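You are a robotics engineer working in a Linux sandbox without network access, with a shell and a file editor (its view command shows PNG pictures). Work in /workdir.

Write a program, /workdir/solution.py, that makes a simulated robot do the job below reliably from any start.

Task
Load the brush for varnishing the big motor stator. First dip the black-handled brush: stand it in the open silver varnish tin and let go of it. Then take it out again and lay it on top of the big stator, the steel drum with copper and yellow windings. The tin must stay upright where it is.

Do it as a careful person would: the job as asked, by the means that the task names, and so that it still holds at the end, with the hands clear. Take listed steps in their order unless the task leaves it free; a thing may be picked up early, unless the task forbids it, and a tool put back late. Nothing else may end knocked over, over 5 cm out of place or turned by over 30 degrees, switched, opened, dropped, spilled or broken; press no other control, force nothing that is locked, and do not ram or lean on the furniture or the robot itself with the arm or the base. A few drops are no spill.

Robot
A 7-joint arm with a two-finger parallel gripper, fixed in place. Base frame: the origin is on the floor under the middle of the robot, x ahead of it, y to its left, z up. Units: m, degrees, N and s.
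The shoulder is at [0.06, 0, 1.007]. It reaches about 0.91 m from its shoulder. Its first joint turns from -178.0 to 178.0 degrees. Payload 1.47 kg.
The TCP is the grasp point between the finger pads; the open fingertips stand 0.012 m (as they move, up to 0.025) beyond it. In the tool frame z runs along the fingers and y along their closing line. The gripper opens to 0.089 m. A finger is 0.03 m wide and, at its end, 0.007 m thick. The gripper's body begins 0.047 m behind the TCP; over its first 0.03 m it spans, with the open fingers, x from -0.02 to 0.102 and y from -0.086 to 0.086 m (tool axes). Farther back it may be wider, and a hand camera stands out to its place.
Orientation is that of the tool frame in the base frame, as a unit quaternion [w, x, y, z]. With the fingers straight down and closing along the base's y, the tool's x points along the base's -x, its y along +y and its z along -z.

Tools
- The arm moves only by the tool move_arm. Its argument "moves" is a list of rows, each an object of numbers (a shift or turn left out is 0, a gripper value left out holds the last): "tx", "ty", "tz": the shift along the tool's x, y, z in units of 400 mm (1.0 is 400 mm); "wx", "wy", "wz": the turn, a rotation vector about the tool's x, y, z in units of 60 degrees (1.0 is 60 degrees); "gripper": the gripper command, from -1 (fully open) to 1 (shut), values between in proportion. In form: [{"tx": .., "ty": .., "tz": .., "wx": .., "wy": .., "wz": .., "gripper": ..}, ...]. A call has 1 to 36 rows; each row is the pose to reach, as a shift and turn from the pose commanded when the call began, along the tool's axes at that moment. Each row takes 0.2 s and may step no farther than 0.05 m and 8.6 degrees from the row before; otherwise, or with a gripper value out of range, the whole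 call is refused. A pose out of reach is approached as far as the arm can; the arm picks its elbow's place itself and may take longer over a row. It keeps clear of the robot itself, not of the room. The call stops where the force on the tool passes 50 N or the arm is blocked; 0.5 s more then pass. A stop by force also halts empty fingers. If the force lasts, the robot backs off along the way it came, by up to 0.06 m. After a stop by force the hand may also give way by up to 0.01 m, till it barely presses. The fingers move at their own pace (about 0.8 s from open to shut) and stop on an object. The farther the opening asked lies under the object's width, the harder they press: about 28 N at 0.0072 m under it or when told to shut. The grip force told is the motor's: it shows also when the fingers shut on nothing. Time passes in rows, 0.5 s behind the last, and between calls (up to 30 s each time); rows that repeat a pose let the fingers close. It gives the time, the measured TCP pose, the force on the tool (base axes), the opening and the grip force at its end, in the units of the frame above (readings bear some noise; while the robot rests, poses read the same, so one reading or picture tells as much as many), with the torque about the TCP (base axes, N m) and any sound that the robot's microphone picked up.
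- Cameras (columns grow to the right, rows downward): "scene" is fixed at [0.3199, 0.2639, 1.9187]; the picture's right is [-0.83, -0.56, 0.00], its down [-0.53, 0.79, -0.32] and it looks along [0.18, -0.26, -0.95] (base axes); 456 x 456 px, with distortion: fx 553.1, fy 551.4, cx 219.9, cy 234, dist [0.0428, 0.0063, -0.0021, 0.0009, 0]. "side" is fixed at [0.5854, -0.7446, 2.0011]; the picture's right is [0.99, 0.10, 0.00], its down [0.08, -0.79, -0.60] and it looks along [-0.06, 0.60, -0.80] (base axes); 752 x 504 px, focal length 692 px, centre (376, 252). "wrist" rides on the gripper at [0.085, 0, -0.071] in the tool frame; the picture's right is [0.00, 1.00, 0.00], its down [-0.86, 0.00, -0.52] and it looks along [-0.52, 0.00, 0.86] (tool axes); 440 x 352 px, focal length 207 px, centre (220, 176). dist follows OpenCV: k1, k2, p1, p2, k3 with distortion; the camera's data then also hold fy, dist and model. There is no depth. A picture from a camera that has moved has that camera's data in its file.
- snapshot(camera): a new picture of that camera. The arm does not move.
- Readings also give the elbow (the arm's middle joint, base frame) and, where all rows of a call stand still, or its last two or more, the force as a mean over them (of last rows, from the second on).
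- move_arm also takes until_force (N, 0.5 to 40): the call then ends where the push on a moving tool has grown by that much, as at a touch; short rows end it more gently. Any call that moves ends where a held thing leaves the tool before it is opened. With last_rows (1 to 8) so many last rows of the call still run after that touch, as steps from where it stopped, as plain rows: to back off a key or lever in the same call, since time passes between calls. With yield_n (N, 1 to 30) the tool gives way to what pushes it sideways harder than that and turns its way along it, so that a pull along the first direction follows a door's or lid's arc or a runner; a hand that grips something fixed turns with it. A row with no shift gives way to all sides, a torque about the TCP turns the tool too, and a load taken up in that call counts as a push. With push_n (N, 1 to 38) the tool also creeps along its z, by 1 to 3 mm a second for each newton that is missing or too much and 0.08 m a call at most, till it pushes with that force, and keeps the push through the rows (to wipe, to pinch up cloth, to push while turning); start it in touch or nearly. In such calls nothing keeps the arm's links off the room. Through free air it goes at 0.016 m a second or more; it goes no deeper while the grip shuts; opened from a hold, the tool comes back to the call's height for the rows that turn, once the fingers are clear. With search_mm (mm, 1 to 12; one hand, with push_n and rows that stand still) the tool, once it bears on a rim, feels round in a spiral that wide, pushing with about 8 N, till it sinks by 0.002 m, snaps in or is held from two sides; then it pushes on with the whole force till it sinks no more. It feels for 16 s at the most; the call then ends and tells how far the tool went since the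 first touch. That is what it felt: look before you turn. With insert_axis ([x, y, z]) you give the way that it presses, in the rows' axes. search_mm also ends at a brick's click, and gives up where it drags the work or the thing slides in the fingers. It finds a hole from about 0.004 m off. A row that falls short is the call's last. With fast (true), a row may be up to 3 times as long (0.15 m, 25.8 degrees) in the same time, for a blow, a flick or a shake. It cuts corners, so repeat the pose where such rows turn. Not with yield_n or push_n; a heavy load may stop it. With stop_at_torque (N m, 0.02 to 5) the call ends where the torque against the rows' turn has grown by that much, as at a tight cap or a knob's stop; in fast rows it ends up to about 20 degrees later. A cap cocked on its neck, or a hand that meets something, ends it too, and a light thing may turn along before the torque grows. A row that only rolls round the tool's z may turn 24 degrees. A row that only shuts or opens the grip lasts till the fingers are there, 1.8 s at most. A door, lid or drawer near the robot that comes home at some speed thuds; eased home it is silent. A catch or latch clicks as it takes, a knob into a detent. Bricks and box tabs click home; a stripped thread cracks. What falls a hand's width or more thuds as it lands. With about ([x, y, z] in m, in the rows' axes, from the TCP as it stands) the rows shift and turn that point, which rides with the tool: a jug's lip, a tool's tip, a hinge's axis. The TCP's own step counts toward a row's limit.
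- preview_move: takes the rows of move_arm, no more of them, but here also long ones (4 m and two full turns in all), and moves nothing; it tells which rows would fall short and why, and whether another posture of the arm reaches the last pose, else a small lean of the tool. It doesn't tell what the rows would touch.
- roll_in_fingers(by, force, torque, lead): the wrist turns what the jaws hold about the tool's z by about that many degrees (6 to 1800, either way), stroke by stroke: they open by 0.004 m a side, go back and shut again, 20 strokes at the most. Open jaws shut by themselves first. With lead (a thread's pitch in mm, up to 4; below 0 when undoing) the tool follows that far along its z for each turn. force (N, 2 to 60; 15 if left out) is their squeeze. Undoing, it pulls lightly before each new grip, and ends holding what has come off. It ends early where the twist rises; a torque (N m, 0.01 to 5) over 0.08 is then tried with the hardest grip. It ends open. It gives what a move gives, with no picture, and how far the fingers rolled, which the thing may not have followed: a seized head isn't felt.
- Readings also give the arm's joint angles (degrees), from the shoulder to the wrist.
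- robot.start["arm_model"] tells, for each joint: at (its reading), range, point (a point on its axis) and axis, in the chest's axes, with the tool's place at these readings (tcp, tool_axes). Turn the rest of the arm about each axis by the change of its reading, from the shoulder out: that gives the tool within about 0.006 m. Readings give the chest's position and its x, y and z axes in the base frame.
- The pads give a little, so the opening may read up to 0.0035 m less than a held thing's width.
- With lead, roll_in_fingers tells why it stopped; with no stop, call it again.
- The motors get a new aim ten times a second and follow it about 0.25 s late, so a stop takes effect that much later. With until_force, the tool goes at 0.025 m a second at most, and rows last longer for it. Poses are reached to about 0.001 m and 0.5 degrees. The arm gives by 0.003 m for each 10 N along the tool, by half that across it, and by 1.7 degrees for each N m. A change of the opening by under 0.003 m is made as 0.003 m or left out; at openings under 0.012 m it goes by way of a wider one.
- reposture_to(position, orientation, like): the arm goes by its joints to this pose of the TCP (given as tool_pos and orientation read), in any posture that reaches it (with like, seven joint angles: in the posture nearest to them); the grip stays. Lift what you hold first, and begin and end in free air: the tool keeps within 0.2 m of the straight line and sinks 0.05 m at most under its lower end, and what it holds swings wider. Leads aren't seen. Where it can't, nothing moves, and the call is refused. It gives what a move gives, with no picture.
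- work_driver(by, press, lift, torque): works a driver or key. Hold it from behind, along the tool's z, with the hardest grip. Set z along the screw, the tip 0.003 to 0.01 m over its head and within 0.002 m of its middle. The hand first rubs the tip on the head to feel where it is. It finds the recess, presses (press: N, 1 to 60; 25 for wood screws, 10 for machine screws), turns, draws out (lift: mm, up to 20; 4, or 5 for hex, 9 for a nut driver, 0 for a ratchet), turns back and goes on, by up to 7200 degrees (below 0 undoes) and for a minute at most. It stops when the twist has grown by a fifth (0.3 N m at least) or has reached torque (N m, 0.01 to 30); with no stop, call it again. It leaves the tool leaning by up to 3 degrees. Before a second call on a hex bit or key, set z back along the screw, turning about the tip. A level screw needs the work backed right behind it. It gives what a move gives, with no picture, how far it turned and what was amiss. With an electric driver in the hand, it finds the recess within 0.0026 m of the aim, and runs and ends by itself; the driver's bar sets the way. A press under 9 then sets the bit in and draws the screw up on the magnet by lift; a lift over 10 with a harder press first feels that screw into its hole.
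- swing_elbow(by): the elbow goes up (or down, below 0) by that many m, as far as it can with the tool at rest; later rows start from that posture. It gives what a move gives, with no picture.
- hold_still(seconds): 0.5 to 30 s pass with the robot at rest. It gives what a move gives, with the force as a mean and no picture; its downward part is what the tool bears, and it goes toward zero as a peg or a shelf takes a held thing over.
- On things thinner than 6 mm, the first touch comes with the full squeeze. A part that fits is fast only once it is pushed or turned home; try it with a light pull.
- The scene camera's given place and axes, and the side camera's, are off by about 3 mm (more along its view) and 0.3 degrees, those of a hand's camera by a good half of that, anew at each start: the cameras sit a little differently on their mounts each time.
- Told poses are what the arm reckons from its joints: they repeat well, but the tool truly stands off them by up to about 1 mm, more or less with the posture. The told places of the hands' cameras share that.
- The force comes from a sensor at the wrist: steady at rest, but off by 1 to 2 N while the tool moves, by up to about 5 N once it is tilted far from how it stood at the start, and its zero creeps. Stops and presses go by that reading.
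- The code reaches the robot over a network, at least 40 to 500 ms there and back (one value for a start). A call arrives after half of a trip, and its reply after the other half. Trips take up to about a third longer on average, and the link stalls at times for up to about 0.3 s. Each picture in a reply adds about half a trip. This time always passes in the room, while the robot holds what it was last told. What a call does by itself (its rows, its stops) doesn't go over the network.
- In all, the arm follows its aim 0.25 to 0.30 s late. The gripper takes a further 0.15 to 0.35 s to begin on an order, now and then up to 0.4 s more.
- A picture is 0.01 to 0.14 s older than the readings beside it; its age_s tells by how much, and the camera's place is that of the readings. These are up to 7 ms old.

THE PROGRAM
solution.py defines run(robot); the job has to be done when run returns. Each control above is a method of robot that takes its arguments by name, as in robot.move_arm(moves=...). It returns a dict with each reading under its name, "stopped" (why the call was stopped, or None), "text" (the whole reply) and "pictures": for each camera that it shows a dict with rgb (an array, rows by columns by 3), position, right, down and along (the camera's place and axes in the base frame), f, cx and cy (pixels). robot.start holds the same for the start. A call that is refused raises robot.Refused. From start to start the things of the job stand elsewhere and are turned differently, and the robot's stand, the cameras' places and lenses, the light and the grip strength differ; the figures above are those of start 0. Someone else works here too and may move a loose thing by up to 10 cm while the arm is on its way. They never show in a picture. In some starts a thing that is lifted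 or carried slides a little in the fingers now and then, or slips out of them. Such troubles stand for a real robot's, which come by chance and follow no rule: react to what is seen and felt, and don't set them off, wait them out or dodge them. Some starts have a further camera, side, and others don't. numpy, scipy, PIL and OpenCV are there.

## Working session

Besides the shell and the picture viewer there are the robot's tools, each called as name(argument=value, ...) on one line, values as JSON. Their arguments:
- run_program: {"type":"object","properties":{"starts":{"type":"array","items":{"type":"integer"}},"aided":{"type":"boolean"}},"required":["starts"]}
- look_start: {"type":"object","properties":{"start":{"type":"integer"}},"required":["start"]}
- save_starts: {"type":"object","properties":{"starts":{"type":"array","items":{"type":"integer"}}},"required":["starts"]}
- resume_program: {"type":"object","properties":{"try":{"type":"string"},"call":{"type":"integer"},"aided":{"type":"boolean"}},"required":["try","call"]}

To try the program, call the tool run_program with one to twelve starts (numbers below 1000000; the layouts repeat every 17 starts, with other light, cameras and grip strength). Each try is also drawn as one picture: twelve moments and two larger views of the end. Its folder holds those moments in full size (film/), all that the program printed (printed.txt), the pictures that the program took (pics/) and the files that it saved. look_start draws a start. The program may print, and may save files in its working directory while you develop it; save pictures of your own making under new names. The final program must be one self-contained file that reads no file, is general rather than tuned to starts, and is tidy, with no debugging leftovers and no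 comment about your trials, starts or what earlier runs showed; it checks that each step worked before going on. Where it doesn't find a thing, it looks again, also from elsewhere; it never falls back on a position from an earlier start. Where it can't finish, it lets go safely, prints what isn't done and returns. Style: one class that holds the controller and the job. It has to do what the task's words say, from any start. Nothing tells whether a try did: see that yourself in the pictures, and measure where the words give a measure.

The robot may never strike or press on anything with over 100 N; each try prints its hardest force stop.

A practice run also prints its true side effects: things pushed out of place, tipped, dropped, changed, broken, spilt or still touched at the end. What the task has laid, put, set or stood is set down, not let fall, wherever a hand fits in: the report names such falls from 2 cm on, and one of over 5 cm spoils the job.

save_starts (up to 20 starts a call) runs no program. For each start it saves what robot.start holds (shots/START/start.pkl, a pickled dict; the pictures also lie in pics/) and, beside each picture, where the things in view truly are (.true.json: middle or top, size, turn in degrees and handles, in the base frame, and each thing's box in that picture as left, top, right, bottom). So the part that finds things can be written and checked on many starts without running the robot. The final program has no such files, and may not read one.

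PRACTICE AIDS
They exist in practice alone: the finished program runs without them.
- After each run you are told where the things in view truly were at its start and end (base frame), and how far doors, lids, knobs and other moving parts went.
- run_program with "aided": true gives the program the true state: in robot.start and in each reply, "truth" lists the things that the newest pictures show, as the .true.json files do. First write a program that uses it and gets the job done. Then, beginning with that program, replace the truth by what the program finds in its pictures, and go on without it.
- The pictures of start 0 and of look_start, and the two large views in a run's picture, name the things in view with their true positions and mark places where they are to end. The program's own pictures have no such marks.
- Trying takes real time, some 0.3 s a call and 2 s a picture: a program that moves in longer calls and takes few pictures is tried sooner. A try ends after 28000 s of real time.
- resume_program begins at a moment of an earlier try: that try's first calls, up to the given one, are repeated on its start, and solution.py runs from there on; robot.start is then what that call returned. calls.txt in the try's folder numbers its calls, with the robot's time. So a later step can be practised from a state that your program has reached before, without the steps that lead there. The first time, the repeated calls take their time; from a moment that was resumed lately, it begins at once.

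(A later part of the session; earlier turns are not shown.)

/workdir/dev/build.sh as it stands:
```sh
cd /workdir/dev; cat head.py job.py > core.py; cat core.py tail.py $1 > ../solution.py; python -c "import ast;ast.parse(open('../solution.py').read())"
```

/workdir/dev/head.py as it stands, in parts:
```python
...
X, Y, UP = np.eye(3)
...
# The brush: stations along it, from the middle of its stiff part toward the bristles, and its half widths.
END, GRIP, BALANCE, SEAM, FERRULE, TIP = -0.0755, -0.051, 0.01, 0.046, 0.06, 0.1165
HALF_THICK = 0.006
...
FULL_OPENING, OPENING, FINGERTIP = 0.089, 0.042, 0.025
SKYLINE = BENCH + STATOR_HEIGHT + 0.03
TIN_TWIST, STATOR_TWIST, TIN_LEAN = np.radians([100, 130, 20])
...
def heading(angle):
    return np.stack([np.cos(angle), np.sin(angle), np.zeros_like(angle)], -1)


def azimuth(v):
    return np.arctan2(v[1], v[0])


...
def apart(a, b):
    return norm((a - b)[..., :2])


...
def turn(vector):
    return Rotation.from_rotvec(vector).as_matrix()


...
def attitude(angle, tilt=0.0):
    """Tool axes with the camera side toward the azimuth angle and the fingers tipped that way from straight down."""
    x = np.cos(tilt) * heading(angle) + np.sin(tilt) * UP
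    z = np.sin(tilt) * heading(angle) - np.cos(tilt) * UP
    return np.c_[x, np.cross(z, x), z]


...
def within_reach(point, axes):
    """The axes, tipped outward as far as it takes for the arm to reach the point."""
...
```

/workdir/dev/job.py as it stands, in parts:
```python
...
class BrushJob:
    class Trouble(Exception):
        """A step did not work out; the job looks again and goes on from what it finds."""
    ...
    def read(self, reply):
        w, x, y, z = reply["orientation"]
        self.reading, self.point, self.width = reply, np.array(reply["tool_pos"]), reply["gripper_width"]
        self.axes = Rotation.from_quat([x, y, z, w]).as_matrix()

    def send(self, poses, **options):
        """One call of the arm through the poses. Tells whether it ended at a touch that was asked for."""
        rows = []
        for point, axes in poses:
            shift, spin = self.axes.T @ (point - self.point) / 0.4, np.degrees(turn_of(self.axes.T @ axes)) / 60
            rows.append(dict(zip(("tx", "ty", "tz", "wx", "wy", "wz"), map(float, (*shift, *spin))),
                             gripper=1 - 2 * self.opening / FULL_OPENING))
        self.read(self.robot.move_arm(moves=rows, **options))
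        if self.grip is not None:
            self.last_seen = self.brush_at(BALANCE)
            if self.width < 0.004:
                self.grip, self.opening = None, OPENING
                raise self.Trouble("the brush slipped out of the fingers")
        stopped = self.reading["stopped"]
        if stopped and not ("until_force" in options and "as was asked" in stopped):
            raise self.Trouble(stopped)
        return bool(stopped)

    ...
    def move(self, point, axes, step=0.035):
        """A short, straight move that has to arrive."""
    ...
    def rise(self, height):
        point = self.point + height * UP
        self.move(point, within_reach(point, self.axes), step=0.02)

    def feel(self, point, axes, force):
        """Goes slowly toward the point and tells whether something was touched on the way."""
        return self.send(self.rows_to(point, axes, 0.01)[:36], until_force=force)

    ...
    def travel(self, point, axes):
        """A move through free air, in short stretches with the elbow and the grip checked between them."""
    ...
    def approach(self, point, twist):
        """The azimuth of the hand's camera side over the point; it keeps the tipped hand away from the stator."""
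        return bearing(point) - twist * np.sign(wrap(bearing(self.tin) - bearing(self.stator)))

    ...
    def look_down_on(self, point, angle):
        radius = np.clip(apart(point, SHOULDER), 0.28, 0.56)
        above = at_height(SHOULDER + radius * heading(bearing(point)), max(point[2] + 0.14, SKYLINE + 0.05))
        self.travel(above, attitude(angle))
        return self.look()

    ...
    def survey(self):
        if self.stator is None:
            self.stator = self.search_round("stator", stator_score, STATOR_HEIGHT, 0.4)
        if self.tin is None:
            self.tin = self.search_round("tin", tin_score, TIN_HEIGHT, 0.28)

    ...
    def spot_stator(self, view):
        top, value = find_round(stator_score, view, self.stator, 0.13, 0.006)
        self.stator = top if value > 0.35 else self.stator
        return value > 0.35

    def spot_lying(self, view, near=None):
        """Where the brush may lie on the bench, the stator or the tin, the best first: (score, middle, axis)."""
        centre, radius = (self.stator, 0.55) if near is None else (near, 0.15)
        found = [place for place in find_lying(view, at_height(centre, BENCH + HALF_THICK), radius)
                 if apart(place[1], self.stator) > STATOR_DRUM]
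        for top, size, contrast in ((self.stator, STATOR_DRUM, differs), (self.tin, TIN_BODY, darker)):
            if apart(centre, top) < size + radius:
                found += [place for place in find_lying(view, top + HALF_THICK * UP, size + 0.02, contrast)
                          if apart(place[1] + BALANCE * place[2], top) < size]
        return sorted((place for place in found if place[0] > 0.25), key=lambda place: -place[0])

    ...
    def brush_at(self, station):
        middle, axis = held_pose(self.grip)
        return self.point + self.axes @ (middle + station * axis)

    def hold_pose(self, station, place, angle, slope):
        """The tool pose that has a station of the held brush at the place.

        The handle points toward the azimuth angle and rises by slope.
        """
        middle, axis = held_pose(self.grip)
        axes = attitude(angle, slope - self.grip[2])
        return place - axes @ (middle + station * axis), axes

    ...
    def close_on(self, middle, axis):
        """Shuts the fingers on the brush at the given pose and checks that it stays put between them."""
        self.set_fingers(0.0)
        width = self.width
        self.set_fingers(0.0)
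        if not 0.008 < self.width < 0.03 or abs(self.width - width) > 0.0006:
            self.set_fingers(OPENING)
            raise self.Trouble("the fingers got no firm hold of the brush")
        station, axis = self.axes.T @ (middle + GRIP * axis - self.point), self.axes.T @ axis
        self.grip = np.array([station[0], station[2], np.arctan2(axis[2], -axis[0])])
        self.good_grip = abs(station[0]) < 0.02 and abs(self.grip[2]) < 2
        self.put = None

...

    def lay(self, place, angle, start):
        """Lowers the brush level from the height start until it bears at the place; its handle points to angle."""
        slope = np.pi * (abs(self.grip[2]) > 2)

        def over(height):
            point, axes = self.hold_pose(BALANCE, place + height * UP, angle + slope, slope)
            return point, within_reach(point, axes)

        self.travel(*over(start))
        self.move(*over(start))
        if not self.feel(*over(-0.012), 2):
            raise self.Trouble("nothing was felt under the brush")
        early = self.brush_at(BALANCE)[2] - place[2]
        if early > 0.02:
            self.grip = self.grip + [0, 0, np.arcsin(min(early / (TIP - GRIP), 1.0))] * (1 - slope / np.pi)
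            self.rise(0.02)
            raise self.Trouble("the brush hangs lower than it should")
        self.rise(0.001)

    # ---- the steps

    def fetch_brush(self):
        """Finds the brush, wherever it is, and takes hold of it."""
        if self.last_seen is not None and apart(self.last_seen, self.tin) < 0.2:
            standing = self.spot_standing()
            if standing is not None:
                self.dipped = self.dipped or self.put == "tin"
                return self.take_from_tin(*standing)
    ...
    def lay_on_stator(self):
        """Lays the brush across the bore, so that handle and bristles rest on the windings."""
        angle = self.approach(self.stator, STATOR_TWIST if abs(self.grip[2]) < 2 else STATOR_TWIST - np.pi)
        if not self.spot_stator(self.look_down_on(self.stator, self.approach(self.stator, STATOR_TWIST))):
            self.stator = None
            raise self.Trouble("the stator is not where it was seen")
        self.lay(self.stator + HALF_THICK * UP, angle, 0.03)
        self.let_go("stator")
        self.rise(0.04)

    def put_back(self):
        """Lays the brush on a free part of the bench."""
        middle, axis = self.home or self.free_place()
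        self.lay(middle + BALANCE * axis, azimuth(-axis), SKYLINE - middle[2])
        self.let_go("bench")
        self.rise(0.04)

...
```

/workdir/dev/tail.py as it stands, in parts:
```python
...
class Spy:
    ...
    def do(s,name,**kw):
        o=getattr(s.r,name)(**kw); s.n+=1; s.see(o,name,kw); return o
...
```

```bash
cd /workdir/dev && cat tail.py inj0.py ls.py rec.py; ls
```

```text
# ======== development wrapper
import pickle as _pickle, traceback as _tb
np.set_printoptions(precision=4, suppress=True, linewidth=200)
KNOWN=['stopped', 'text', 't', 'tool_pos', 'orientation', 'ft_force', 'ft_torque', 'gripper_width', 'finger_force', 'joint angles', 'elbow', "joints allow a turn about the tool's z of", 'chest position', 'chest axes', 'truth', 'pictures','mean force','taken','arm_model']
class Spy:
    def __init__(s,robot):
        s.r=robot; s.start=robot.start; s.Refused=robot.Refused; s.log=[]; s.rec=[]; s.truth={}; s.job=None; s.n=0; s.hook=None; s.see(robot.start,'start',{})
    def see(s,o,name,kw):
        for t in o.get('truth') or []:
            if 'top' in t and t['name']=='varnish tin': t['centre']=t['top'][:2]+[0.915]
            if t['name'] in('varnish brush','varnish tin','large motor stator','varnish brush bristles'): t['n']=s.n; s.truth[t['name']]=t
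        stack=[f.name for f in _tb.extract_stack() if f.name in STEPS]
        if 'tool_pos' in o:
            s.o=o; w,x,y,z=o['orientation']; s.R=Rotation.from_quat([x,y,z,w]).as_matrix(); s.p=np.array(o['tool_pos'])
            b=s.truth.get('varnish brush'); line=f"{s.n} {'/'.join(stack)} {name[:5]} t {o['t']} p {s.p.round(3)} tilt {np.degrees(np.arccos(-s.R[2,2].clip(-1,1))):.0f} w {o['gripper_width']} ez {o['elbow'][2]:.2f} j7 {o['joint angles'][6]:.0f}"
            if b and b['n']==s.n: line+=f" | brush {np.array(b['centre'])} y{b.get('yaw')} t{b.get('tilt')} rel {(s.R.T@(b['centre']-s.p)*1000).round()}"
            if s.job is not None and s.job.grip is not None: line+=f" est {(held_pose(s.job.grip)[0]*1000).round()} {np.degrees(s.job.grip[2]):.1f}"
            extra={k:o[k] for k in o if k not in KNOWN and not k.startswith('stopped in')}
            s.log.append(line+(' STOP '+o['stopped'][:130] if o['stopped'] else '')+(' '+str(extra) if extra else ''))
        s.rec.append(dict(n=s.n,name=name,stack=stack,p=s.p,R=s.R,w=s.o['gripper_width'],t=s.o['t'],truth=dict(s.truth),o={k:v for k,v in o.items() if k not in('truth','pictures','text')},
            grip=None if s.job is None else s.job.grip,tin=None if s.job is None else s.job.tin,stator=None if s.job is None else s.job.stator,
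            pics={c:dict(p,rgb=cv2.imencode('.png',p['rgb'])[1]) for c,p in (o.get('pictures') or {}).items()}))
    def __getattr__(s,name):
        def call(**kw):
            if s.hook:
                o=s.hook(s,name,kw)
                if o is not None: return o
            return s.do(name,**kw)
        return call
    def do(s,name,**kw):
        o=getattr(s.r,name)(**kw); s.n+=1; s.see(o,name,kw); return o
STEPS=('survey','fetch_brush','pick_up','stand_in_tin','take_from_tin','lay_on_stator','lies_on_stator','spot_standing','hover_over','draw_out','put_back','travel','feel','check_grip','views','give_up')
def run(robot):
    spy=Spy(robot); g=globals()
    def traced(name,fmt):
        f=g[name]
        def w(*a,**k):
            r=f(*a,**k); spy.log.append(f'      {name}: {fmt(r,a)}'); return r
        g[name]=w
    traced('find_round',lambda r,a:f'{a[0].__name__} {r[0]} {r[1]:.2f}')
    traced('find_lying',lambda r,a:' ; '.join(f'{x[0]:.2f} {x[1].round(3)} {np.degrees(azimuth(x[2])):.0f}' for x in r[:2]))
    traced('find_standing',lambda r,a:'%.2f %s %s'%tuple(r[:3]))
    traced('find_pitch',lambda r,a:f'{np.degrees(r[0]):.1f} {r[1]}')
    def say(*a): spy.log.append('PRINT '+' '.join(map(str,a)))
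    g['print']=say
    try:
        job=spy.job=BrushJob(spy)
        if 'setup' in g: g['setup'](spy,job)
        job.run()
    finally:
        open('log.txt','w').write('\n'.join(spy.log)+'\n'); _pickle.dump(spy.rec,open('rec.pkl','wb'))

def setup(spy,job):
    import os
    spy.log.append('CWD '+os.getcwd()+' '+str(os.listdir('.')))
import sys,re,glob
# compact summary of logs: prints, stops, and changes of the true in-hand pose / true positions
import numpy as np, pickle
for d in sorted(glob.glob(f'../runs/{sys.argv[1]}*'),key=lambda s:int(s.split('start')[1])):
    try: L=open(d+'/log.txt').read().split('\n')
    except: print(d,'no log'); continue
    out=[]; last=None; lastpos=None; minez=9; t=0
    for l in L:
        if l.startswith('PRINT'): out.append(l[6:60] if not l.startswith('PRINT Done') else 'Done')
        m=re.match(r'(\d+) (\S*) (\S+) t (\S+) .* w (\S+) ez (\S+)',l)
        if not m: continue
        minez=min(minez,float(m[6])); t=m[4]
        r=re.search(r'brush \[(.*?)\].*rel \[(.*?)\]',l)
        if 'STOP' in l and 'as much as was' not in l: out.append(f'#{m[1]} '+l[l.index('STOP'):][:70])
        if 'heard' in l: out.append(f'#{m[1]} '+l[l.index('heard'):][:50])
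        if not r: continue
        pos=np.array(r[1].split(),float); rel=np.array(r[2].split(),float)
        if ' est ' in l:
            if last is None: out.append(f'hold{rel.astype(int)}')
            elif np.linalg.norm(rel-last)>2.5: out.append(f'#{m[1]} {m[2].split("/")[-2:]} SLIDE{rel.astype(int)}')
            last=rel; lastpos=None
        else:
            if lastpos is not None and np.linalg.norm(pos-lastpos)>0.006: out.append(f'#{m[1]} MOVED{(1000*(pos-lastpos)).astype(int)}')
            last=None; lastpos=pos
    print(d[8:],f't{t} ez{minez}','; '.join(out))
import pickle, numpy as np, cv2, importlib, core
from core import *
np.set_printoptions(precision=4, suppress=True, linewidth=200)
def load(run):
    r=pickle.load(open(f'../runs/{run}/rec.pkl','rb'))
    return r
def pic(e,cam='wrist'):
    p=dict(e['pics'][cam]); p['rgb']=cv2.imdecode(p['rgb'],1); 
    for k in('position','right','down','along'): p[k]=np.array(p[k])
    return p
def sheet(ims,cols,out,scale=1):
    ims=[cv2.resize(i,None,fx=scale,fy=scale,interpolation=cv2.INTER_CUBIC) if scale!=1 else i for i in ims]
    h=max(i.shape[0] for i in ims); w=max(i.shape[1] for i in ims); rows=-(-len(ims)//cols)
    S=np.zeros((rows*h,cols*w,3),np.uint8)
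    for k,i in enumerate(ims): S[k//cols*h:k//cols*h+i.shape[0],k%cols*w:k%cols*w+i.shape[1]]=i
    cv2.imwrite(out,S[...,::-1])
def label(im,t):
    im=im.copy(); cv2.putText(im,t,(3,14),0,0.45,(255,0,0),1); return im
import glob, json
def layout_truth(start):
    out={}
    for k in (start%17,start%17+17,start%17+34):
        for f in glob.glob(f'../shots/{k}/pics/*.true.json'):
            j=json.load(open(f)); j=j if isinstance(j,list) else j.get('things',j)
            for t in j:
                if 'centre' in t or 'middle' in t: out.setdefault(t['name'],t)
    return out
def runs(*pre):
    return [d[8:] for p in pre for d in sorted(glob.glob(f'../runs/{p}_*')) if glob.glob(d+'/rec.pkl')]
def wrist(e):
    body = np.array([(x, y, -0.0465) for x in (0.0255, -0.03) for y in (-0.07, 0.07)])
    return prepare(pic(e),[e['p']+s@e['R'].T for s in finger_shapes(e['w'])+[body]])
aided1.py
aided2.py
base.py
build.sh
c1.png
c2.png
core.py
core_v1.py
crops.py
e_held.py
e_lying.py
head.py
inj0.py
job.py
kin.py
logsum.py
ls.py
miss.txt
o1.txt
o2.txt
reach.py
rec.py
see.py
sheet.py
sheet_scene_0.png
sheet_scene_9.png
sheet_side_0.png
sheet_side_12.png
sheet_side_6.png
sheet_wrist_0.png
sheet_wrist_9.png
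summ.py
t_mask.py
t_scene.py
t_terms.py
tail.py
terms.pkl
vis.py
```

```bash
cd /workdir/dev && python - <<'E'
s=open('job.py').read()
old=s[s.index("    def lay(self, place, angle, start):"):s.index("    # ---- the steps")]
new='''    def lay(self, place, angle, start):
        """Lowers the brush level from the height start until its middle bears at the place.

        The hand's camera side points toward the azimuth angle.
        """
        def over(height):
            point, axes = self.hold_pose(0.0, place + height * UP, angle, np.pi * self.turned_round())
            return point, within_reach(point, axes)

        self.travel(*over(start))
        self.move(*over(start))
        if not self.feel(*over(-0.012), 2):
            raise self.Trouble("nothing was felt under the brush")
        early = self.brush_at(0.0)[2] - place[2]
        if early > 0.02:
            self.grip = self.grip + np.arcsin(min(early / (TIP - GRIP), 1.0)) * np.sign(np.cos(self.grip[2])) * UP
            self.rise(0.02)
            raise self.Trouble("the brush hangs lower than it should")
        self.rise(0.001)

'''
s=s.replace(old,new)
s=s.replace('''    def hold_pose(self, station, place, angle, slope):
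        """The tool pose that has a station of the held brush at the place.

        The handle points toward the azimuth angle and rises by slope.
        """''','''    def turned_round(self):
        """Whether the bristles of the held brush are on the hand's camera side."""
        return np.cos(self.grip[2]) < -0.4

    def hold_pose(self, station, place, angle, slope):
        """The tool pose that has a station of the held brush at the place.

        The hand's camera side points toward the azimuth angle, and the handle rises that way by slope.
        """''')
s=s.replace("self.good_grip = abs(station[0]) < 0.02 and abs(self.grip[2]) < 2","self.good_grip = abs(station[0]) < 0.02 and not self.turned_round()")
s=s.replace('''        angle = self.approach(self.stator, STATOR_TWIST if abs(self.grip[2]) < 2 else STATOR_TWIST - np.pi)
        if not self.spot_stator(self.look_down_on(self.stator, self.approach(self.stator, STATOR_TWIST))):
''','''        angle = self.approach(self.stator, STATOR_TWIST)
        if not self.spot_stator(self.look_down_on(self.stator, angle)):
''')
s=s.replace("self.lay(middle + BALANCE * axis, azimuth(-axis), SKYLINE - middle[2])","self.lay(middle, azimuth(axis if self.turned_round() else -axis), SKYLINE - middle[2])")
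s=s.replace("self.last_seen = self.brush_at(BALANCE)","self.last_seen = self.brush_at(0.0)")
s=s.replace("if apart(place[1] + BALANCE * place[2], top) < size]","if apart(place[1], top) < size]")
open('job.py','w').write(s)
h=open('head.py').read()
h=h.replace("END, GRIP, BALANCE, SEAM, FERRULE, TIP = -0.0755, -0.051, 0.01, 0.046, 0.06, 0.1165","END, GRIP, SEAM, FERRULE, TIP = -0.0755, -0.051, 0.046, 0.06, 0.1165")
open('head.py','w').write(h)
E
grep -n BALANCE head.py job.py
cat > inj1.py <<'E'

def setup(spy,job):
    import os
    start=int(os.getcwd().split('start')[-1]); sc=start//1000; spy.log.append(f'PRINT SC{sc} L{start%17}')
    st=dict(k=0,done=False)
    def stack(): return [f.name for f in _tb.extract_stack()]
    def drop():
        spy.log.append('PRINT <drop>'); spy.do('move_arm',moves=[dict(gripper=0.1)])
    def loosen(by=0.003,rows=1):
        spy.log.append('PRINT <loosen>'); w=spy.o['gripper_width']
        spy.do('move_arm',moves=[dict(gripper=1-2*(w+by)/0.089)]*rows+[dict(gripper=1)]*3)
    def when(names,k,act,call='move_arm',without=()):
        def hook(s,name,kw):
            S=stack()
            if not st['done'] and name==call and all(n in S for n in names) and not any(n in S for n in without) and job.grip is not None:
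                st['k']+=1
                if st['k']==k: st['done']=True; act()
        spy.hook=hook
    if sc==10: when(['stand_in_tin','look_down_on'],1,drop)
    if sc==11: when(['stand_in_tin','look_down_on'],2,drop)
    if sc==12: when(['stand_in_tin','travel'],1,drop,without=['look_down_on'])
    if sc==13: when(['stand_in_tin','travel'],2,drop,without=['look_down_on'])
    if sc==14: when(['stand_in_tin','feel'],1,drop)
    if sc==15: when(['lay_on_stator','look_down_on'],1,drop)
    if sc==16: when(['lay_on_stator','look_down_on'],2,drop)
    if sc==17: when(['lay','travel'],1,drop)
    if sc==18: when(['lay','feel'],1,drop)
    if sc==20: when(['stand_in_tin','look_down_on'],2,loosen)
    if sc==21: when(['stand_in_tin','feel'],1,loosen)
    if sc==22: when(['lay','travel'],1,loosen)
    if sc==30:
        job.survey(); job.tin=job.tin+0.08*heading(start*1.0); job.stator=job.stator+0.08*heading(start*2.0)
    if sc in(31,32,33,34):
        orig=job.has_room; 
        def pinch(middle,axis,orig=job.pinch_pose):
            if st['done']: return orig(middle,axis)
            station,facing={31:(GRIP,1),32:(FERRULE,-1),33:(FERRULE,1),34:(GRIP,-1)}[sc]
            axes=attitude(azimuth(facing*axis),0.0)
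            if sc==34: axes=turn(axis*np.radians(12))@axes
            return middle+station*axis-axes@[0,0,FINGERTIP-0.005],axes
        job.pinch_pose=pinch
        when(['pick_up','rise'],1,lambda:None)
    if sc==40:
        def stop():
            job.step=lambda:(_ for _ in ()).throw(job.Trouble('test')); raise job.Trouble('test')
        when(['stand_in_tin','feel'],1,stop)
E
bash build.sh inj1.py; python -c "
for sc in (10,11,12,13,14,15,16,17,18): print(sc,[(s,s%17) for s in range(sc*1000,sc*1000+3)])"
```

```text
10 [(10000, 4), (10001, 5), (10002, 6)]
11 [(11000, 1), (11001, 2), (11002, 3)]
12 [(12000, 15), (12001, 16), (12002, 0)]
13 [(13000, 12), (13001, 13), (13002, 14)]
14 [(14000, 9), (14001, 10), (14002, 11)]
15 [(15000, 6), (15001, 7), (15002, 8)]
16 [(16000, 3), (16001, 4), (16002, 5)]
17 [(17000, 0), (17001, 1), (17002, 2)]
18 [(18000, 14), (18001, 15), (18002, 16)]
```

run_program(starts=[10000,11000,12000,13000,14000,15000,16000,17000,18000], aided=true)

```text
start 10000: the program ran to its end; ended at 117 s after 87 calls; force stops 0; side effects: none; picture: runs/015_start10000/film.png
truly, at the start (base frame, m): varnish brush middle [0.678, 0.319, 0.856], turned -176.0 degrees; large motor stator middle [0.442, 0.504, 0.944], turned 7.0 degrees; varnish tin middle [0.171, 0.337, 0.915], turned 91.0 degrees
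truly, at the end (base frame, m): varnish brush middle [0.445, 0.504, 1.04], turned 103.0 degrees; large motor stator middle [0.443, 0.505, 0.944], turned 7.0 degrees; varnish brush bristles middle [0.424, 0.595, 1.04], turned to 0.1 degrees (shut -40.0, open 40.0); cardboard sheet middle [0.442, 0.536, 0.852], turned -7.0 degrees; varnish tin middle [0.171, 0.337, 0.915], turned 91.0 degrees
truly, parts that move: varnish brush bristles turns from -40 (shut) to 40 (open) degrees: 0.2 at the start, -1.5 to 0.3 on the way, 0.1 at the end; combination pliers handle turns from 0 (shut) to 32 (open) degrees: -0 at the start, -0 to -0 on the way, -0 at the end; small red pliers handle turns from 0 (shut) to 32 (open) degrees: 0 at the start, 0 to 0 on the way, 0 at the end; small steel pliers handle turns from 0 (shut) to 32 (open) degrees: -0 at the start, -0 to -0 on the way, -0 at the end; lighter button slides from 0 (shut) to 4 (open) mm: -0 at the start, -0 to -0 on the way, -0 at the end; diagonal pliers handle turns from 0 (shut) to 32 (open) degrees: 0 at the start, 0 to 0 on the way, 0 at the end

start 11000: the program ran to its end; ended at 120 s after 83 calls; force stops 0; side effects: wire offcut was pushed out of place; wire offcut was pushed out of place; picture: runs/015_start11000/film.png
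truly, at the start (base frame, m): varnish brush middle [0.668, -0.244, 0.856], turned 23.0 degrees; large motor stator middle [0.599, 0.044, 0.944], turned -38.0 degrees; varnish tin middle [0.314, 0.149, 0.915], turned -120.0 degrees
truly, at the end (base frame, m): varnish brush middle [0.602, 0.044, 1.04], turned 55.0 degrees; varnish tin top [0.314, 0.149, 0.854], turned -120.0 degrees; large motor stator middle [0.599, 0.044, 0.944], turned -38.0 degrees; varnish brush bristles middle [0.657, 0.12, 1.041], turned to 0.1 degrees (shut -40.0, open 40.0); cardboard sheet middle [0.621, 0.066, 0.852], turned -52.0 degrees; blue wire offcut middle [0.751, -0.041, 0.855], turned 117.0 degrees; blue wire offcut middle [0.734, -0.08, 0.851], turned -144.0 degrees; blue wire offcut middle [0.744, -0.116, 0.851], turned 139.0 degrees; varnish tin middle [0.314, 0.149, 0.915], turned -120.0 degrees; small red pliers handle middle [0.847, -0.064, 0.855], turned to 0.0 degrees (shut 0.0, open 32.0); small red pliers middle [0.86, -0.055, 0.855], turned 101.0 degrees; steel pin punch middle [0.816, 0.238, 0.855], turned 38.0 degrees; wooden stirring stick middle [0.865, 0.192, 0.854], turned 28.0 degrees
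truly, parts that move: varnish brush bristles turns from -40 (shut) to 40 (open) degrees: 0.2 at the start, -0.3 to 0.2 on the way, 0.1 at the end; small red pliers handle turns from 0 (shut) to 32 (open) degrees: 0 at the start, 0 to 0 on the way, 0 at the end; combination pliers handle turns from 0 (shut) to 32 (open) degrees: -0 at the start, -0 to -0 on the way, -0 at the end; small steel pliers handle turns from 0 (shut) to 32 (open) degrees: -0 at the start, -0 to -0 on the way, -0 at the end; diagonal pliers handle turns from 0 (shut) to 32 (open) degrees: 0 at the start, 0 to 0 on the way, 0 at the end; lighter button slides from 0 (shut) to 4 (open) mm: -0 at the start, -0 to -0 on the way, -0 at the end

start 12000: the program ran to its end; ended at 1237 s after 673 calls; force stops 0; side effects: varnish brush was dropped, not set down; varnish brush was let fall 22 cm into its place; picture: runs/015_start12000/film.png
truly, at the start (base frame, m): varnish brush middle [0.611, -0.296, 0.856], turned 127.0 degrees; large motor stator middle [0.599, -0.027, 0.944], turned -38.0 degrees; varnish tin middle [0.495, 0.276, 0.915], turned -44.0 degrees; cardboard sheet middle [0.621, -0.005, 0.852], turned -52.0 degrees; wire lacing hook middle [0.305, 0.245, 0.855], turned -149.0 degrees; fibre slot drift middle [0.355, 0.298, 0.853], turned 2.0 degrees; small screwdriver middle [0.242, 0.256, 0.86], turned -133.0 degrees; wooden tamping stick middle [0.235, 0.294, 0.861], turned -127.0 degrees
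truly, at the end (base frame, m): varnish brush middle [0.462, 0.463, 0.877], turned -93.0 degrees; large motor stator middle [0.599, -0.027, 0.944], turned -38.0 degrees; lacing twine roll middle [0.283, 0.452, 0.877], turned -71.0 degrees; gas lighter middle [0.206, 0.321, 0.855], turned -133.0 degrees; long nail middle [0.164, 0.457, 0.854], turned -33.0 degrees; small screwdriver middle [0.242, 0.256, 0.86], turned -133.0 degrees; wooden tamping stick middle [0.235, 0.294, 0.861], turned -127.0 degrees; sleeving offcut middle [0.094, 0.414, 0.851], turned -32.0 degrees; wooden dowel middle [0.377, 0.505, 0.863], turned -15.0 degrees; diagonal pliers middle [0.082, 0.336, 0.857], turned 61.0 degrees; fibre slot drift middle [0.355, 0.298, 0.853], turned 2.0 degrees; wire lacing hook middle [0.305, 0.245, 0.855], turned -149.0 degrees; diagonal pliers handle middle [0.057, 0.341, 0.857], turned to 0.0 degrees (shut 0.0, open 32.0); slot insulation sheet middle [0.045, 0.491, 0.85], its own corners [[-0.098, 0.411, 0.85], [0.006, 0.332, 0.851], [0.188, 0.57, 0.85], [0.084, 0.65, 0.85]], 100% lying open; varnish brush bristles middle [0.457, 0.372, 0.856], turned to 0.7 degrees (shut -40.0, open 40.0); sleeving offcut middle [0.018, 0.413, 0.853], turned -163.0 degrees
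truly, parts that move: varnish brush bristles turns from -40 (shut) to 40 (open) degrees: 0.2 at the start, 0.2 to 0.8 on the way, 0.7 at the end; small red pliers handle turns from 0 (shut) to 32 (open) degrees: 0 at the start, 0 to 0 on the way, 0 at the end; combination pliers handle turns from 0 (shut) to 32 (open) degrees: -0 at the start, -0 to -0 on the way, -0 at the end; small steel pliers handle turns from 0 (shut) to 32 (open) degrees: -0 at the start, -0 to -0 on the way, -0 at the end; lighter button slides from 0 (shut) to 4 (open) mm: -0 at the start, -0 to -0 on the way, -0 at the end; diagonal pliers handle turns from 0 (shut) to 32 (open) degrees: 0 at the start, 0 to 0 on the way, 0 at the end

start 13000: the program ran to its end; ended at 578 s after 338 calls; force stops 0; side effects: varnish brush was dropped, not set down; varnish brush was let fall 16 cm into its place; picture: runs/015_start13000/film.png
truly, at the start (base frame, m): varnish brush middle [0.268, -0.56, 0.856], turned 82.0 degrees; large motor stator middle [0.454, -0.443, 0.944], turned -84.0 degrees; varnish brush bristles middle [0.281, -0.467, 0.856], turned to 0.2 degrees (shut -40.0, open 40.0)
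truly, at the end (base frame, m): varnish brush middle [0.504, -0.182, 0.986], turned 61.0 degrees; large motor stator middle [0.454, -0.443, 0.944], turned -84.0 degrees; lacing twine roll middle [0.569, 0.119, 0.877], turned -116.0 degrees; varnish brush bristles middle [0.55, -0.1, 0.985], turned to 0.3 degrees (shut -40.0, open 40.0); long nail middle [0.489, 0.207, 0.854], turned -78.0 degrees; gas lighter middle [0.423, 0.082, 0.855], turned -178.0 degrees; sleeving offcut middle [0.41, 0.226, 0.851], turned -77.0 degrees; lighter button middle [0.386, 0.074, 0.855], slid to -0.0 (shut 0.0, open 0.004); wooden tamping stick middle [0.424, 0.041, 0.861], turned -172.0 degrees; diagonal pliers middle [0.346, 0.18, 0.857], turned 16.0 degrees; small screwdriver middle [0.402, 0.01, 0.86], turned -178.0 degrees; diagonal pliers handle middle [0.331, 0.201, 0.857], turned to 0.0 degrees (shut 0.0, open 32.0); slot insulation sheet middle [0.429, 0.315, 0.85], its own corners [[0.272, 0.36, 0.85], [0.289, 0.23, 0.851], [0.587, 0.27, 0.85], [0.569, 0.399, 0.85]], 100% lying open; sleeving offcut middle [0.355, 0.279, 0.853], turned 152.0 degrees; wooden dowel middle [0.675, 0.09, 0.863], turned -60.0 degrees; wire lacing hook middle [0.439, -0.043, 0.855], turned 166.0 degrees
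truly, parts that move: varnish brush bristles turns from -40 (shut) to 40 (open) degrees: 0.2 at the start, 0.2 to 0.3 on the way, 0.3 at the end; combination pliers handle turns from 0 (shut) to 32 (open) degrees: -0 at the start, -0 to -0 on the way, -0 at the end; small red pliers handle turns from 0 (shut) to 32 (open) degrees: 0 at the start, 0 to 0 on the way, 0 at the end; small steel pliers handle turns from 0 (shut) to 32 (open) degrees: -0 at the start, -0 to -0 on the way, -0 at the end; lighter button slides from 0 (shut) to 4 (open) mm: -0 at the start, -0 to -0 on the way, -0 at the end; diagonal pliers handle turns from 0 (shut) to 32 (open) degrees: 0 at the start, 0 to 0 on the way, 0 at the end

start 14000: the program ran to its end; ended at 270 s after 177 calls; force stops 0; side effects: none; picture: runs/015_start14000/film.png
truly, at the start (base frame, m): varnish brush middle [0.54, -0.075, 0.856], turned 108.0 degrees; large motor stator middle [0.599, 0.115, 0.944], turned -38.0 degrees; varnish tin middle [0.327, 0.221, 0.915], turned 66.0 degrees; varnish brush bristles middle [0.512, 0.014, 0.857], turned to -0.3 degrees (shut -40.0, open 40.0)
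truly, at the end (base frame, m): varnish brush middle [0.601, 0.113, 1.04], turned 62.0 degrees; varnish tin top [0.307, 0.234, 0.854], turned 63.0 degrees; large motor stator middle [0.599, 0.115, 0.944], turned -38.0 degrees; varnish brush bristles middle [0.645, 0.196, 1.041], turned to 0.1 degrees (shut -40.0, open 40.0); cardboard sheet middle [0.621, 0.137, 0.852], turned -52.0 degrees; blue wire offcut middle [0.747, 0.012, 0.855], turned -169.0 degrees; blue wire offcut middle [0.731, -0.013, 0.853], turned 175.0 degrees; blue wire offcut middle [0.739, -0.04, 0.851], turned 137.0 degrees; varnish tin middle [0.307, 0.234, 0.915], turned 63.0 degrees; small red pliers handle middle [0.847, 0.007, 0.855], turned to 0.0 degrees (shut 0.0, open 32.0); small red pliers middle [0.86, 0.016, 0.855], turned 101.0 degrees; steel pin punch middle [0.816, 0.308, 0.855], turned 38.0 degrees; wooden stirring stick middle [0.865, 0.263, 0.854], turned 28.0 degrees
truly, parts that move: varnish brush bristles turns from -40 (shut) to 40 (open) degrees: -0.3 at the start, -0.3 to 0.9 on the way, 0.1 at the end; combination pliers handle turns from 0 (shut) to 32 (open) degrees: -0 at the start, -0 to -0 on the way, -0 at the end; small red pliers handle turns from 0 (shut) to 32 (open) degrees: 0 at the start, 0 to 0 on the way, 0 at the end; lighter button slides from 0 (shut) to 4 (open) mm: -0 at the start, -0 to -0 on the way, -0 at the end; diagonal pliers handle turns from 0 (shut) to 32 (open) degrees: 0 at the start, 0 to 0 on the way, 0 at the end

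start 15000: the program ran to its end; ended at 1684 s after 842 calls; force stops 0; side effects: varnish brush was dropped, not set down; varnish brush was let fall 20 cm into its place; picture: runs/015_start15000/film.png
truly, at the start (base frame, m): varnish brush middle [0.555, -0.227, 0.856], turned -58.0 degrees; large motor stator middle [0.564, 0.008, 0.944], turned -38.0 degrees; varnish tin middle [0.418, 0.248, 0.915], turned -59.0 degrees; cardboard sheet middle [0.585, 0.031, 0.852], turned -52.0 degrees; wire lacing hook middle [0.27, 0.28, 0.855], turned -149.0 degrees
truly, at the end (base frame, m): varnish brush middle [0.473, 0.135, 0.903], turned 121.0 degrees; large motor stator middle [0.564, 0.008, 0.944], turned -38.0 degrees; lacing twine roll middle [0.247, 0.487, 0.877], turned -71.0 degrees; gas lighter middle [0.171, 0.357, 0.855], turned -133.0 degrees; small screwdriver middle [0.206, 0.291, 0.86], turned -133.0 degrees; wooden tamping stick middle [0.2, 0.329, 0.861], turned -127.0 degrees; long nail middle [0.128, 0.492, 0.854], turned -33.0 degrees; sleeving offcut middle [0.059, 0.449, 0.851], turned -32.0 degrees; fibre slot drift middle [0.32, 0.334, 0.853], turned 2.0 degrees; wire lacing hook middle [0.269, 0.28, 0.855], turned -151.0 degrees; diagonal pliers middle [0.047, 0.372, 0.857], turned 61.0 degrees; wooden dowel middle [0.342, 0.541, 0.863], turned -15.0 degrees; diagonal pliers handle middle [0.021, 0.376, 0.857], turned to 0.0 degrees (shut 0.0, open 32.0); varnish brush bristles middle [0.436, 0.197, 0.963], turned to 1.3 degrees (shut -40.0, open 40.0); varnish tin middle [0.418, 0.248, 0.915], turned -59.0 degrees; slot insulation sheet middle [0.01, 0.526, 0.85], its own corners [[-0.133, 0.447, 0.85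], [-0.029, 0.367, 0.851], [0.153, 0.605, 0.85], [0.049, 0.685, 0.85]], 100% lying open
truly, parts that move: varnish brush bristles turns from -40 (shut) to 40 (open) degrees: 0.2 at the start, -0.2 to 1.3 on the way, 1.3 at the end; small red pliers handle turns from 0 (shut) to 32 (open) degrees: 0 at the start, 0 to 0 on the way, 0 at the end; combination pliers handle turns from 0 (shut) to 32 (open) degrees: -0 at the start, -0 to -0 on the way, -0 at the end; lighter button slides from 0 (shut) to 4 (open) mm: -0 at the start, -0 to -0 on the way, -0 at the end; diagonal pliers handle turns from 0 (shut) to 32 (open) degrees: 0 at the start, 0 to 0 on the way, 0 at the end

start 16000: the program ran to its end; ended at 1267 s after 754 calls; force stops 0; side effects: varnish brush was dropped, not set down; varnish brush was let fall 26 cm into its place; picture: runs/015_start16000/film.png
truly, at the start (base frame, m): varnish brush middle [0.651, -0.193, 0.856], turned 119.0 degrees; large motor stator middle [0.634, 0.079, 0.944], turned -38.0 degrees; varnish tin middle [0.332, 0.167, 0.915], turned 98.0 degrees; wire lacing hook middle [0.341, 0.351, 0.855], turned -149.0 degrees
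truly, at the end (base frame, m): varnish brush middle [0.429, 0.05, 0.857], turned 78.0 degrees; large motor stator middle [0.634, 0.079, 0.944], turned -38.0 degrees; diagonal pliers middle [0.117, 0.442, 0.857], turned 61.0 degrees; diagonal pliers handle middle [0.092, 0.447, 0.857], turned to 0.0 degrees (shut 0.0, open 32.0); lighter button middle [0.22, 0.396, 0.855], slid to -0.0 (shut 0.0, open 0.004); gas lighter middle [0.241, 0.427, 0.855], turned -133.0 degrees; sleeving offcut middle [0.13, 0.52, 0.851], turned -32.0 degrees; wooden tamping stick middle [0.271, 0.4, 0.861], turned -127.0 degrees; sleeving offcut middle [0.054, 0.519, 0.853], turned -163.0 degrees; long nail middle [0.199, 0.563, 0.854], turned -33.0 degrees; small screwdriver middle [0.277, 0.362, 0.86], turned -133.0 degrees; lacing twine roll middle [0.318, 0.557, 0.877], turned -71.0 degrees; slot insulation sheet middle [0.081, 0.597, 0.85], its own corners [[-0.062, 0.518, 0.85], [0.042, 0.438, 0.851], [0.224, 0.676, 0.85], [0.12, 0.756, 0.85]], 100% lying open; wire lacing hook middle [0.341, 0.351, 0.855], turned -149.0 degrees; fibre slot drift middle [0.39, 0.404, 0.853], turned 2.0 degrees; varnish tin middle [0.332, 0.167, 0.915], turned 98.0 degrees
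truly, parts that move: varnish brush bristles turns from -40 (shut) to 40 (open) degrees: 0.2 at the start, -1.6 to 0.3 on the way, 0.2 at the end; small red pliers handle turns from 0 (shut) to 32 (open) degrees: 0 at the start, 0 to 0 on the way, 0 at the end; combination pliers handle turns from 0 (shut) to 32 (open) degrees: -0 at the start, -0 to -0 on the way, -0 at the end; small steel pliers handle turns from 0 (shut) to 32 (open) degrees: -0 at the start, -0 to -0 on the way, -0 at the end; diagonal pliers handle turns from 0 (shut) to 32 (open) degrees: 0 at the start, 0 to 0 on the way, 0 at the end; lighter button slides from 0 (shut) to 4 (open) mm: -0 at the start, -0 to -0 on the way, -0 at the end

start 17000: the program ran to its end; ended at 1171 s after 645 calls; force stops 0; side effects: none; picture: runs/015_start17000/film.png
truly, at the start (base frame, m): varnish brush middle [0.61, -0.207, 0.856], turned -7.0 degrees; large motor stator middle [0.564, 0.079, 0.944], turned -38.0 degrees; varnish tin middle [0.277, 0.187, 0.915], turned -113.0 degrees; wire lacing hook middle [0.27, 0.351, 0.855], turned -149.0 degrees; small screwdriver middle [0.206, 0.362, 0.86], turned -133.0 degrees; wooden tamping stick middle [0.2, 0.4, 0.861], turned -127.0 degrees; fibre slot drift middle [0.32, 0.404, 0.853], turned 2.0 degrees; gas lighter middle [0.171, 0.427, 0.855], turned -133.0 degrees
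truly, at the end (base frame, m): varnish brush middle [0.56, 0.074, 1.04], turned 58.0 degrees; large motor stator middle [0.564, 0.079, 0.944], turned -38.0 degrees; varnish brush bristles middle [0.61, 0.154, 1.04], turned to -0.2 degrees (shut -40.0, open 40.0); cardboard sheet middle [0.585, 0.101, 0.852], turned -52.0 degrees; blue wire offcut middle [0.712, -0.023, 0.855], turned -169.0 degrees; blue wire offcut middle [0.695, -0.049, 0.853], turned 174.0 degrees; blue wire offcut middle [0.703, -0.075, 0.851], turned 137.0 degrees; varnish tin middle [0.277, 0.187, 0.915], turned -113.0 degrees; small red pliers handle middle [0.811, -0.029, 0.855], turned to 0.0 degrees (shut 0.0, open 32.0); small red pliers middle [0.825, -0.02, 0.855], turned 101.0 degrees; steel pin punch middle [0.781, 0.273, 0.855], turned 38.0 degrees; wooden stirring stick middle [0.83, 0.227, 0.854], turned 28.0 degrees
truly, parts that move: small red pliers handle turns from 0 (shut) to 32 (open) degrees: 0 at the start, 0 to 0 on the way, 0 at the end; varnish brush bristles turns from -40 (shut) to 40 (open) degrees: 0.2 at the start, -0.3 to 0.3 on the way, -0.2 at the end; combination pliers handle turns from 0 (shut) to 32 (open) degrees: -0 at the start, -0 to -0 on the way, -0 at the end; diagonal pliers handle turns from 0 (shut) to 32 (open) degrees: 0 at the start, 0 to 0 on the way, 0 at the end; lighter button slides from 0 (shut) to 4 (open) mm: -0 at the start, -0 to -0 on the way, -0 at the end

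start 18000: the program ran to its end; ended at 111 s after 85 calls; force stops 0; side effects: none; picture: runs/015_start18000/film.png
truly, at the start (base frame, m): varnish brush middle [0.519, -0.216, 0.856], turned -50.0 degrees; large motor stator middle [0.564, 0.008, 0.944], turned -38.0 degrees; varnish tin middle [0.388, 0.221, 0.915], turned 128.0 degrees; wire lacing hook middle [0.27, 0.28, 0.855], turned -149.0 degrees; small screwdriver middle [0.206, 0.291, 0.86], turned -133.0 degrees; fibre slot drift middle [0.32, 0.334, 0.853], turned 2.0 degrees; wooden tamping stick middle [0.2, 0.329, 0.861], turned -127.0 degrees; lighter button middle [0.15, 0.326, 0.855], slid to -0.0 (shut 0.0, open 0.004); gas lighter middle [0.171, 0.357, 0.855], turned -133.0 degrees
truly, at the end (base frame, m): varnish brush middle [0.562, 0.006, 1.04], turned 50.0 degrees; large motor stator middle [0.564, 0.009, 0.944], turned -38.0 degrees; varnish brush bristles middle [0.622, 0.078, 1.04], turned to 0.2 degrees (shut -40.0, open 40.0); cardboard sheet middle [0.585, 0.031, 0.852], turned -52.0 degrees; blue wire offcut middle [0.712, -0.094, 0.855], turned -169.0 degrees; blue wire offcut middle [0.695, -0.12, 0.853], turned 175.0 degrees; blue wire offcut middle [0.703, -0.146, 0.851], turned 137.0 degrees; varnish tin middle [0.388, 0.221, 0.915], turned 128.0 degrees; small red pliers handle middle [0.811, -0.1, 0.855], turned to 0.0 degrees (shut 0.0, open 32.0); small red pliers middle [0.825, -0.09, 0.855], turned 101.0 degrees; steel pin punch middle [0.781, 0.202, 0.855], turned 38.0 degrees; wooden stirring stick middle [0.83, 0.156, 0.854], turned 28.0 degrees
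truly, parts that move: lighter button slides from 0 (shut) to 4 (open) mm: -0 at the start, -0 to -0 on the way, -0 at the end; varnish brush bristles turns from -40 (shut) to 40 (open) degrees: 0.2 at the start, -1.5 to 0.3 on the way, 0.2 at the end; small red pliers handle turns from 0 (shut) to 32 (open) degrees: 0 at the start, 0 to 0 on the way, 0 at the end; combination pliers handle turns from 0 (shut) to 32 (open) degrees: -0 at the start, -0 to -0 on the way, -0 at the end; diagonal pliers handle turns from 0 (shut) to 32 (open) degrees: 0 at the start, 0 to 0 on the way, 0 at the end
```

```bash
cd /workdir/dev && python ls.py 015 | cut -c1-900
```

```text
015_start10000 t116.3 ez1.12 SC10 L4; hold[-57  -1  11]; <drop>; #21 ['stand_in_tin', 'travel'] SLIDE[-60  -3  41]; #22 ['stand_in_tin', 'travel'] SLIDE[-40  59 236]; Trying again: the brush slipped out of the fingers.; hold[-55   0  11]; hold[-61  -1  13]; Done
015_start11000 t119.8 ez1.21 SC11 L1; hold[-55   2  19]; <drop>; #23 ['stand_in_tin', 'travel'] SLIDE[-40  10 230]; #24 ['stand_in_tin', 'travel'] SLIDE[ 116 -172  230]; Trying again: the brush slipped out of the fingers.; hold[-49   1  20]; hold[-58  -1  14]; Done
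015_start12000 t1237.0 ez1.16 SC12 L15; hold[-50   1  20]; <drop>; #30 heard': 'thud'}; #30 ['stand_in_tin', 'travel'] SLIDE[-193  -36  242]; #31 ['stand_in_tin', 'travel'] SLIDE[-378  -35   71]; Trying again: the brush slipped out of the fingers.; Trying again: the brush is nowhere to be seen within r; Trying again: the brush is nowhere to be seen within r; Trying again: the brush is nowhere to be seen within r; Trying again: the brush is nowhere to be seen within r; Trying again: the brush is nowhere to be seen within r; Trying again: the brush is nowhere to be seen within r; Trying again: the brush is nowhere to be seen within r; Trying again: the brush is nowhere to be seen within r; Trying again: the brush is nowhere to be seen within r; Trying again: the brush is nowhere to be seen within r; Trying again: the brush is nowhere to be seen within r; Trying again: the brush is nowhere 
015_start13000 t577.6 ez1.18 SC13 L12; hold[-52   1  19]; <drop>; #25 ['stand_in_tin', 'travel'] SLIDE[-173    6  128]; #26 ['stand_in_tin', 'travel'] SLIDE[-179    4   24]; Trying again: the brush slipped out of the fingers.; Trying again: the brush is nowhere to be seen within r; Trying again: the fingers got no firm hold of the brus; Trying again: the brush is nowhere to be seen within r; Trying again: the fingers got no firm hold of the brus; Trying again: the fingers got no firm hold of the brus; Trying again: the brush is nowhere to be seen within r; Trying again: the brush is nowhere to be seen within r; Trying again: the fingers got no firm hold of the brus; Trying again: the fingers got no firm hold of the brus; Trying again: the fingers got no firm hold of the brus; Trying again: the fingers got no firm hold of the brus; Trying again: the fingers got no firm hold of the brus; T
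015_start14000 t269.4 ez1.23 SC14 L9; hold[-50   1  19]; <drop>; #34 heard': 'thud'}; #34 ['stand_in_tin', 'feel'] SLIDE[-236  -28  220]; #35 ['stand_in_tin', 'feel'] SLIDE[-88 -42 191]; Trying again: the brush slipped out of the fingers.; Trying again: the brush is nowhere to be seen within r; hold[67  0 10]; hold[-50   0  19]; hold[-58   1  14]; Done
015_start15000 t1683.9 ez1.17 SC15 L6; hold[-50   0  22]; #24 STOP stopped in row 2: the held thing left the tool; the commanded pos; #24 heard': 'thud, thud'}; #24 ['stand_in_tin', 'travel'] SLIDE[-81 -95 257]; Trying again: the brush slipped out of the fingers.; Trying again: the fingers got no firm hold of the brus; hold[-52  -1  18]; hold[-61  -1  14]; <drop>; #153 heard': 'thud'}; #153 ['lay_on_stator', 'travel'] SLIDE[-210    6  168]; #154 ['lay_on_stator', 'travel'] SLIDE[-182   90  205]; Trying again: the brush slipped out of the fingers.; Trying again: the brush is nowhere to be seen within r; Trying again: the brush is nowhere to be seen within r; Trying again: the brush is nowhere to be seen within r; Trying again: the fingers got no firm hold of the brus; Trying again: the brush is nowhere to be seen within r; Trying again: the brush is nowhere to be seen within r; Trying aga
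015_start16000 t1266.5 ez1.17 SC16 L3; hold[-55   0  19]; hold[-61   1  13]; <drop>; #54 heard': 'thud'}; #54 ['lay_on_stator', 'travel'] SLIDE[-164   90  280]; #55 ['lay_on_stator', 'travel'] SLIDE[ 36 151 307]; Trying again: the brush slipped out of the fingers.; Trying again: the brush is nowhere to be seen within r; Trying again: the brush is nowhere to be seen within r; Trying again: the brush is nowhere to be seen within r; Trying again: the brush is nowhere to be seen within r; Trying again: the brush is nowhere to be seen within r; Trying again: the brush is nowhere to be seen within r; Trying again: the brush is nowhere to be seen within r; Trying again: the brush is nowhere to be seen within r; Trying again: the brush is nowhere to be seen within r; Trying again: the brush is nowhere to be seen within r; Trying again: the brush is nowhere to be seen within r; Trying again: the 
015_start17000 t1170.4 ez1.11 SC17 L0; hold[-54   0  19]; hold[-58  -1  14]; <drop>; #60 heard': 'thud'}; #60 ['lay_on_stator', 'travel'] SLIDE[-259   11  300]; #61 ['lay_on_stator', 'travel'] SLIDE[-323    9  226]; Trying again: the brush slipped out of the fingers.; Trying again: the brush is nowhere to be seen within r; Trying again: the brush is nowhere to be seen within r; Trying again: the brush is nowhere to be seen within r; Trying again: the brush is nowhere to be seen within r; Trying again: the brush is nowhere to be seen within r; Trying again: the brush is nowhere to be seen within r; Trying again: the brush is nowhere to be seen within r; Trying again: the brush is nowhere to be seen within r; hold[-54   0   8]; Done
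015_start18000 t110.5 ez1.27 SC18 L14; hold[-53  -1  20]; hold[-60   1  14]; <drop>; #60 ['lay_on_stator', 'feel'] SLIDE[-57   1  46]; #61 ['lay_on_stator', 'feel'] SLIDE[-57   1  30]; Trying again: the brush slipped out of the fingers.; hold[-53   0  19]; Done
```

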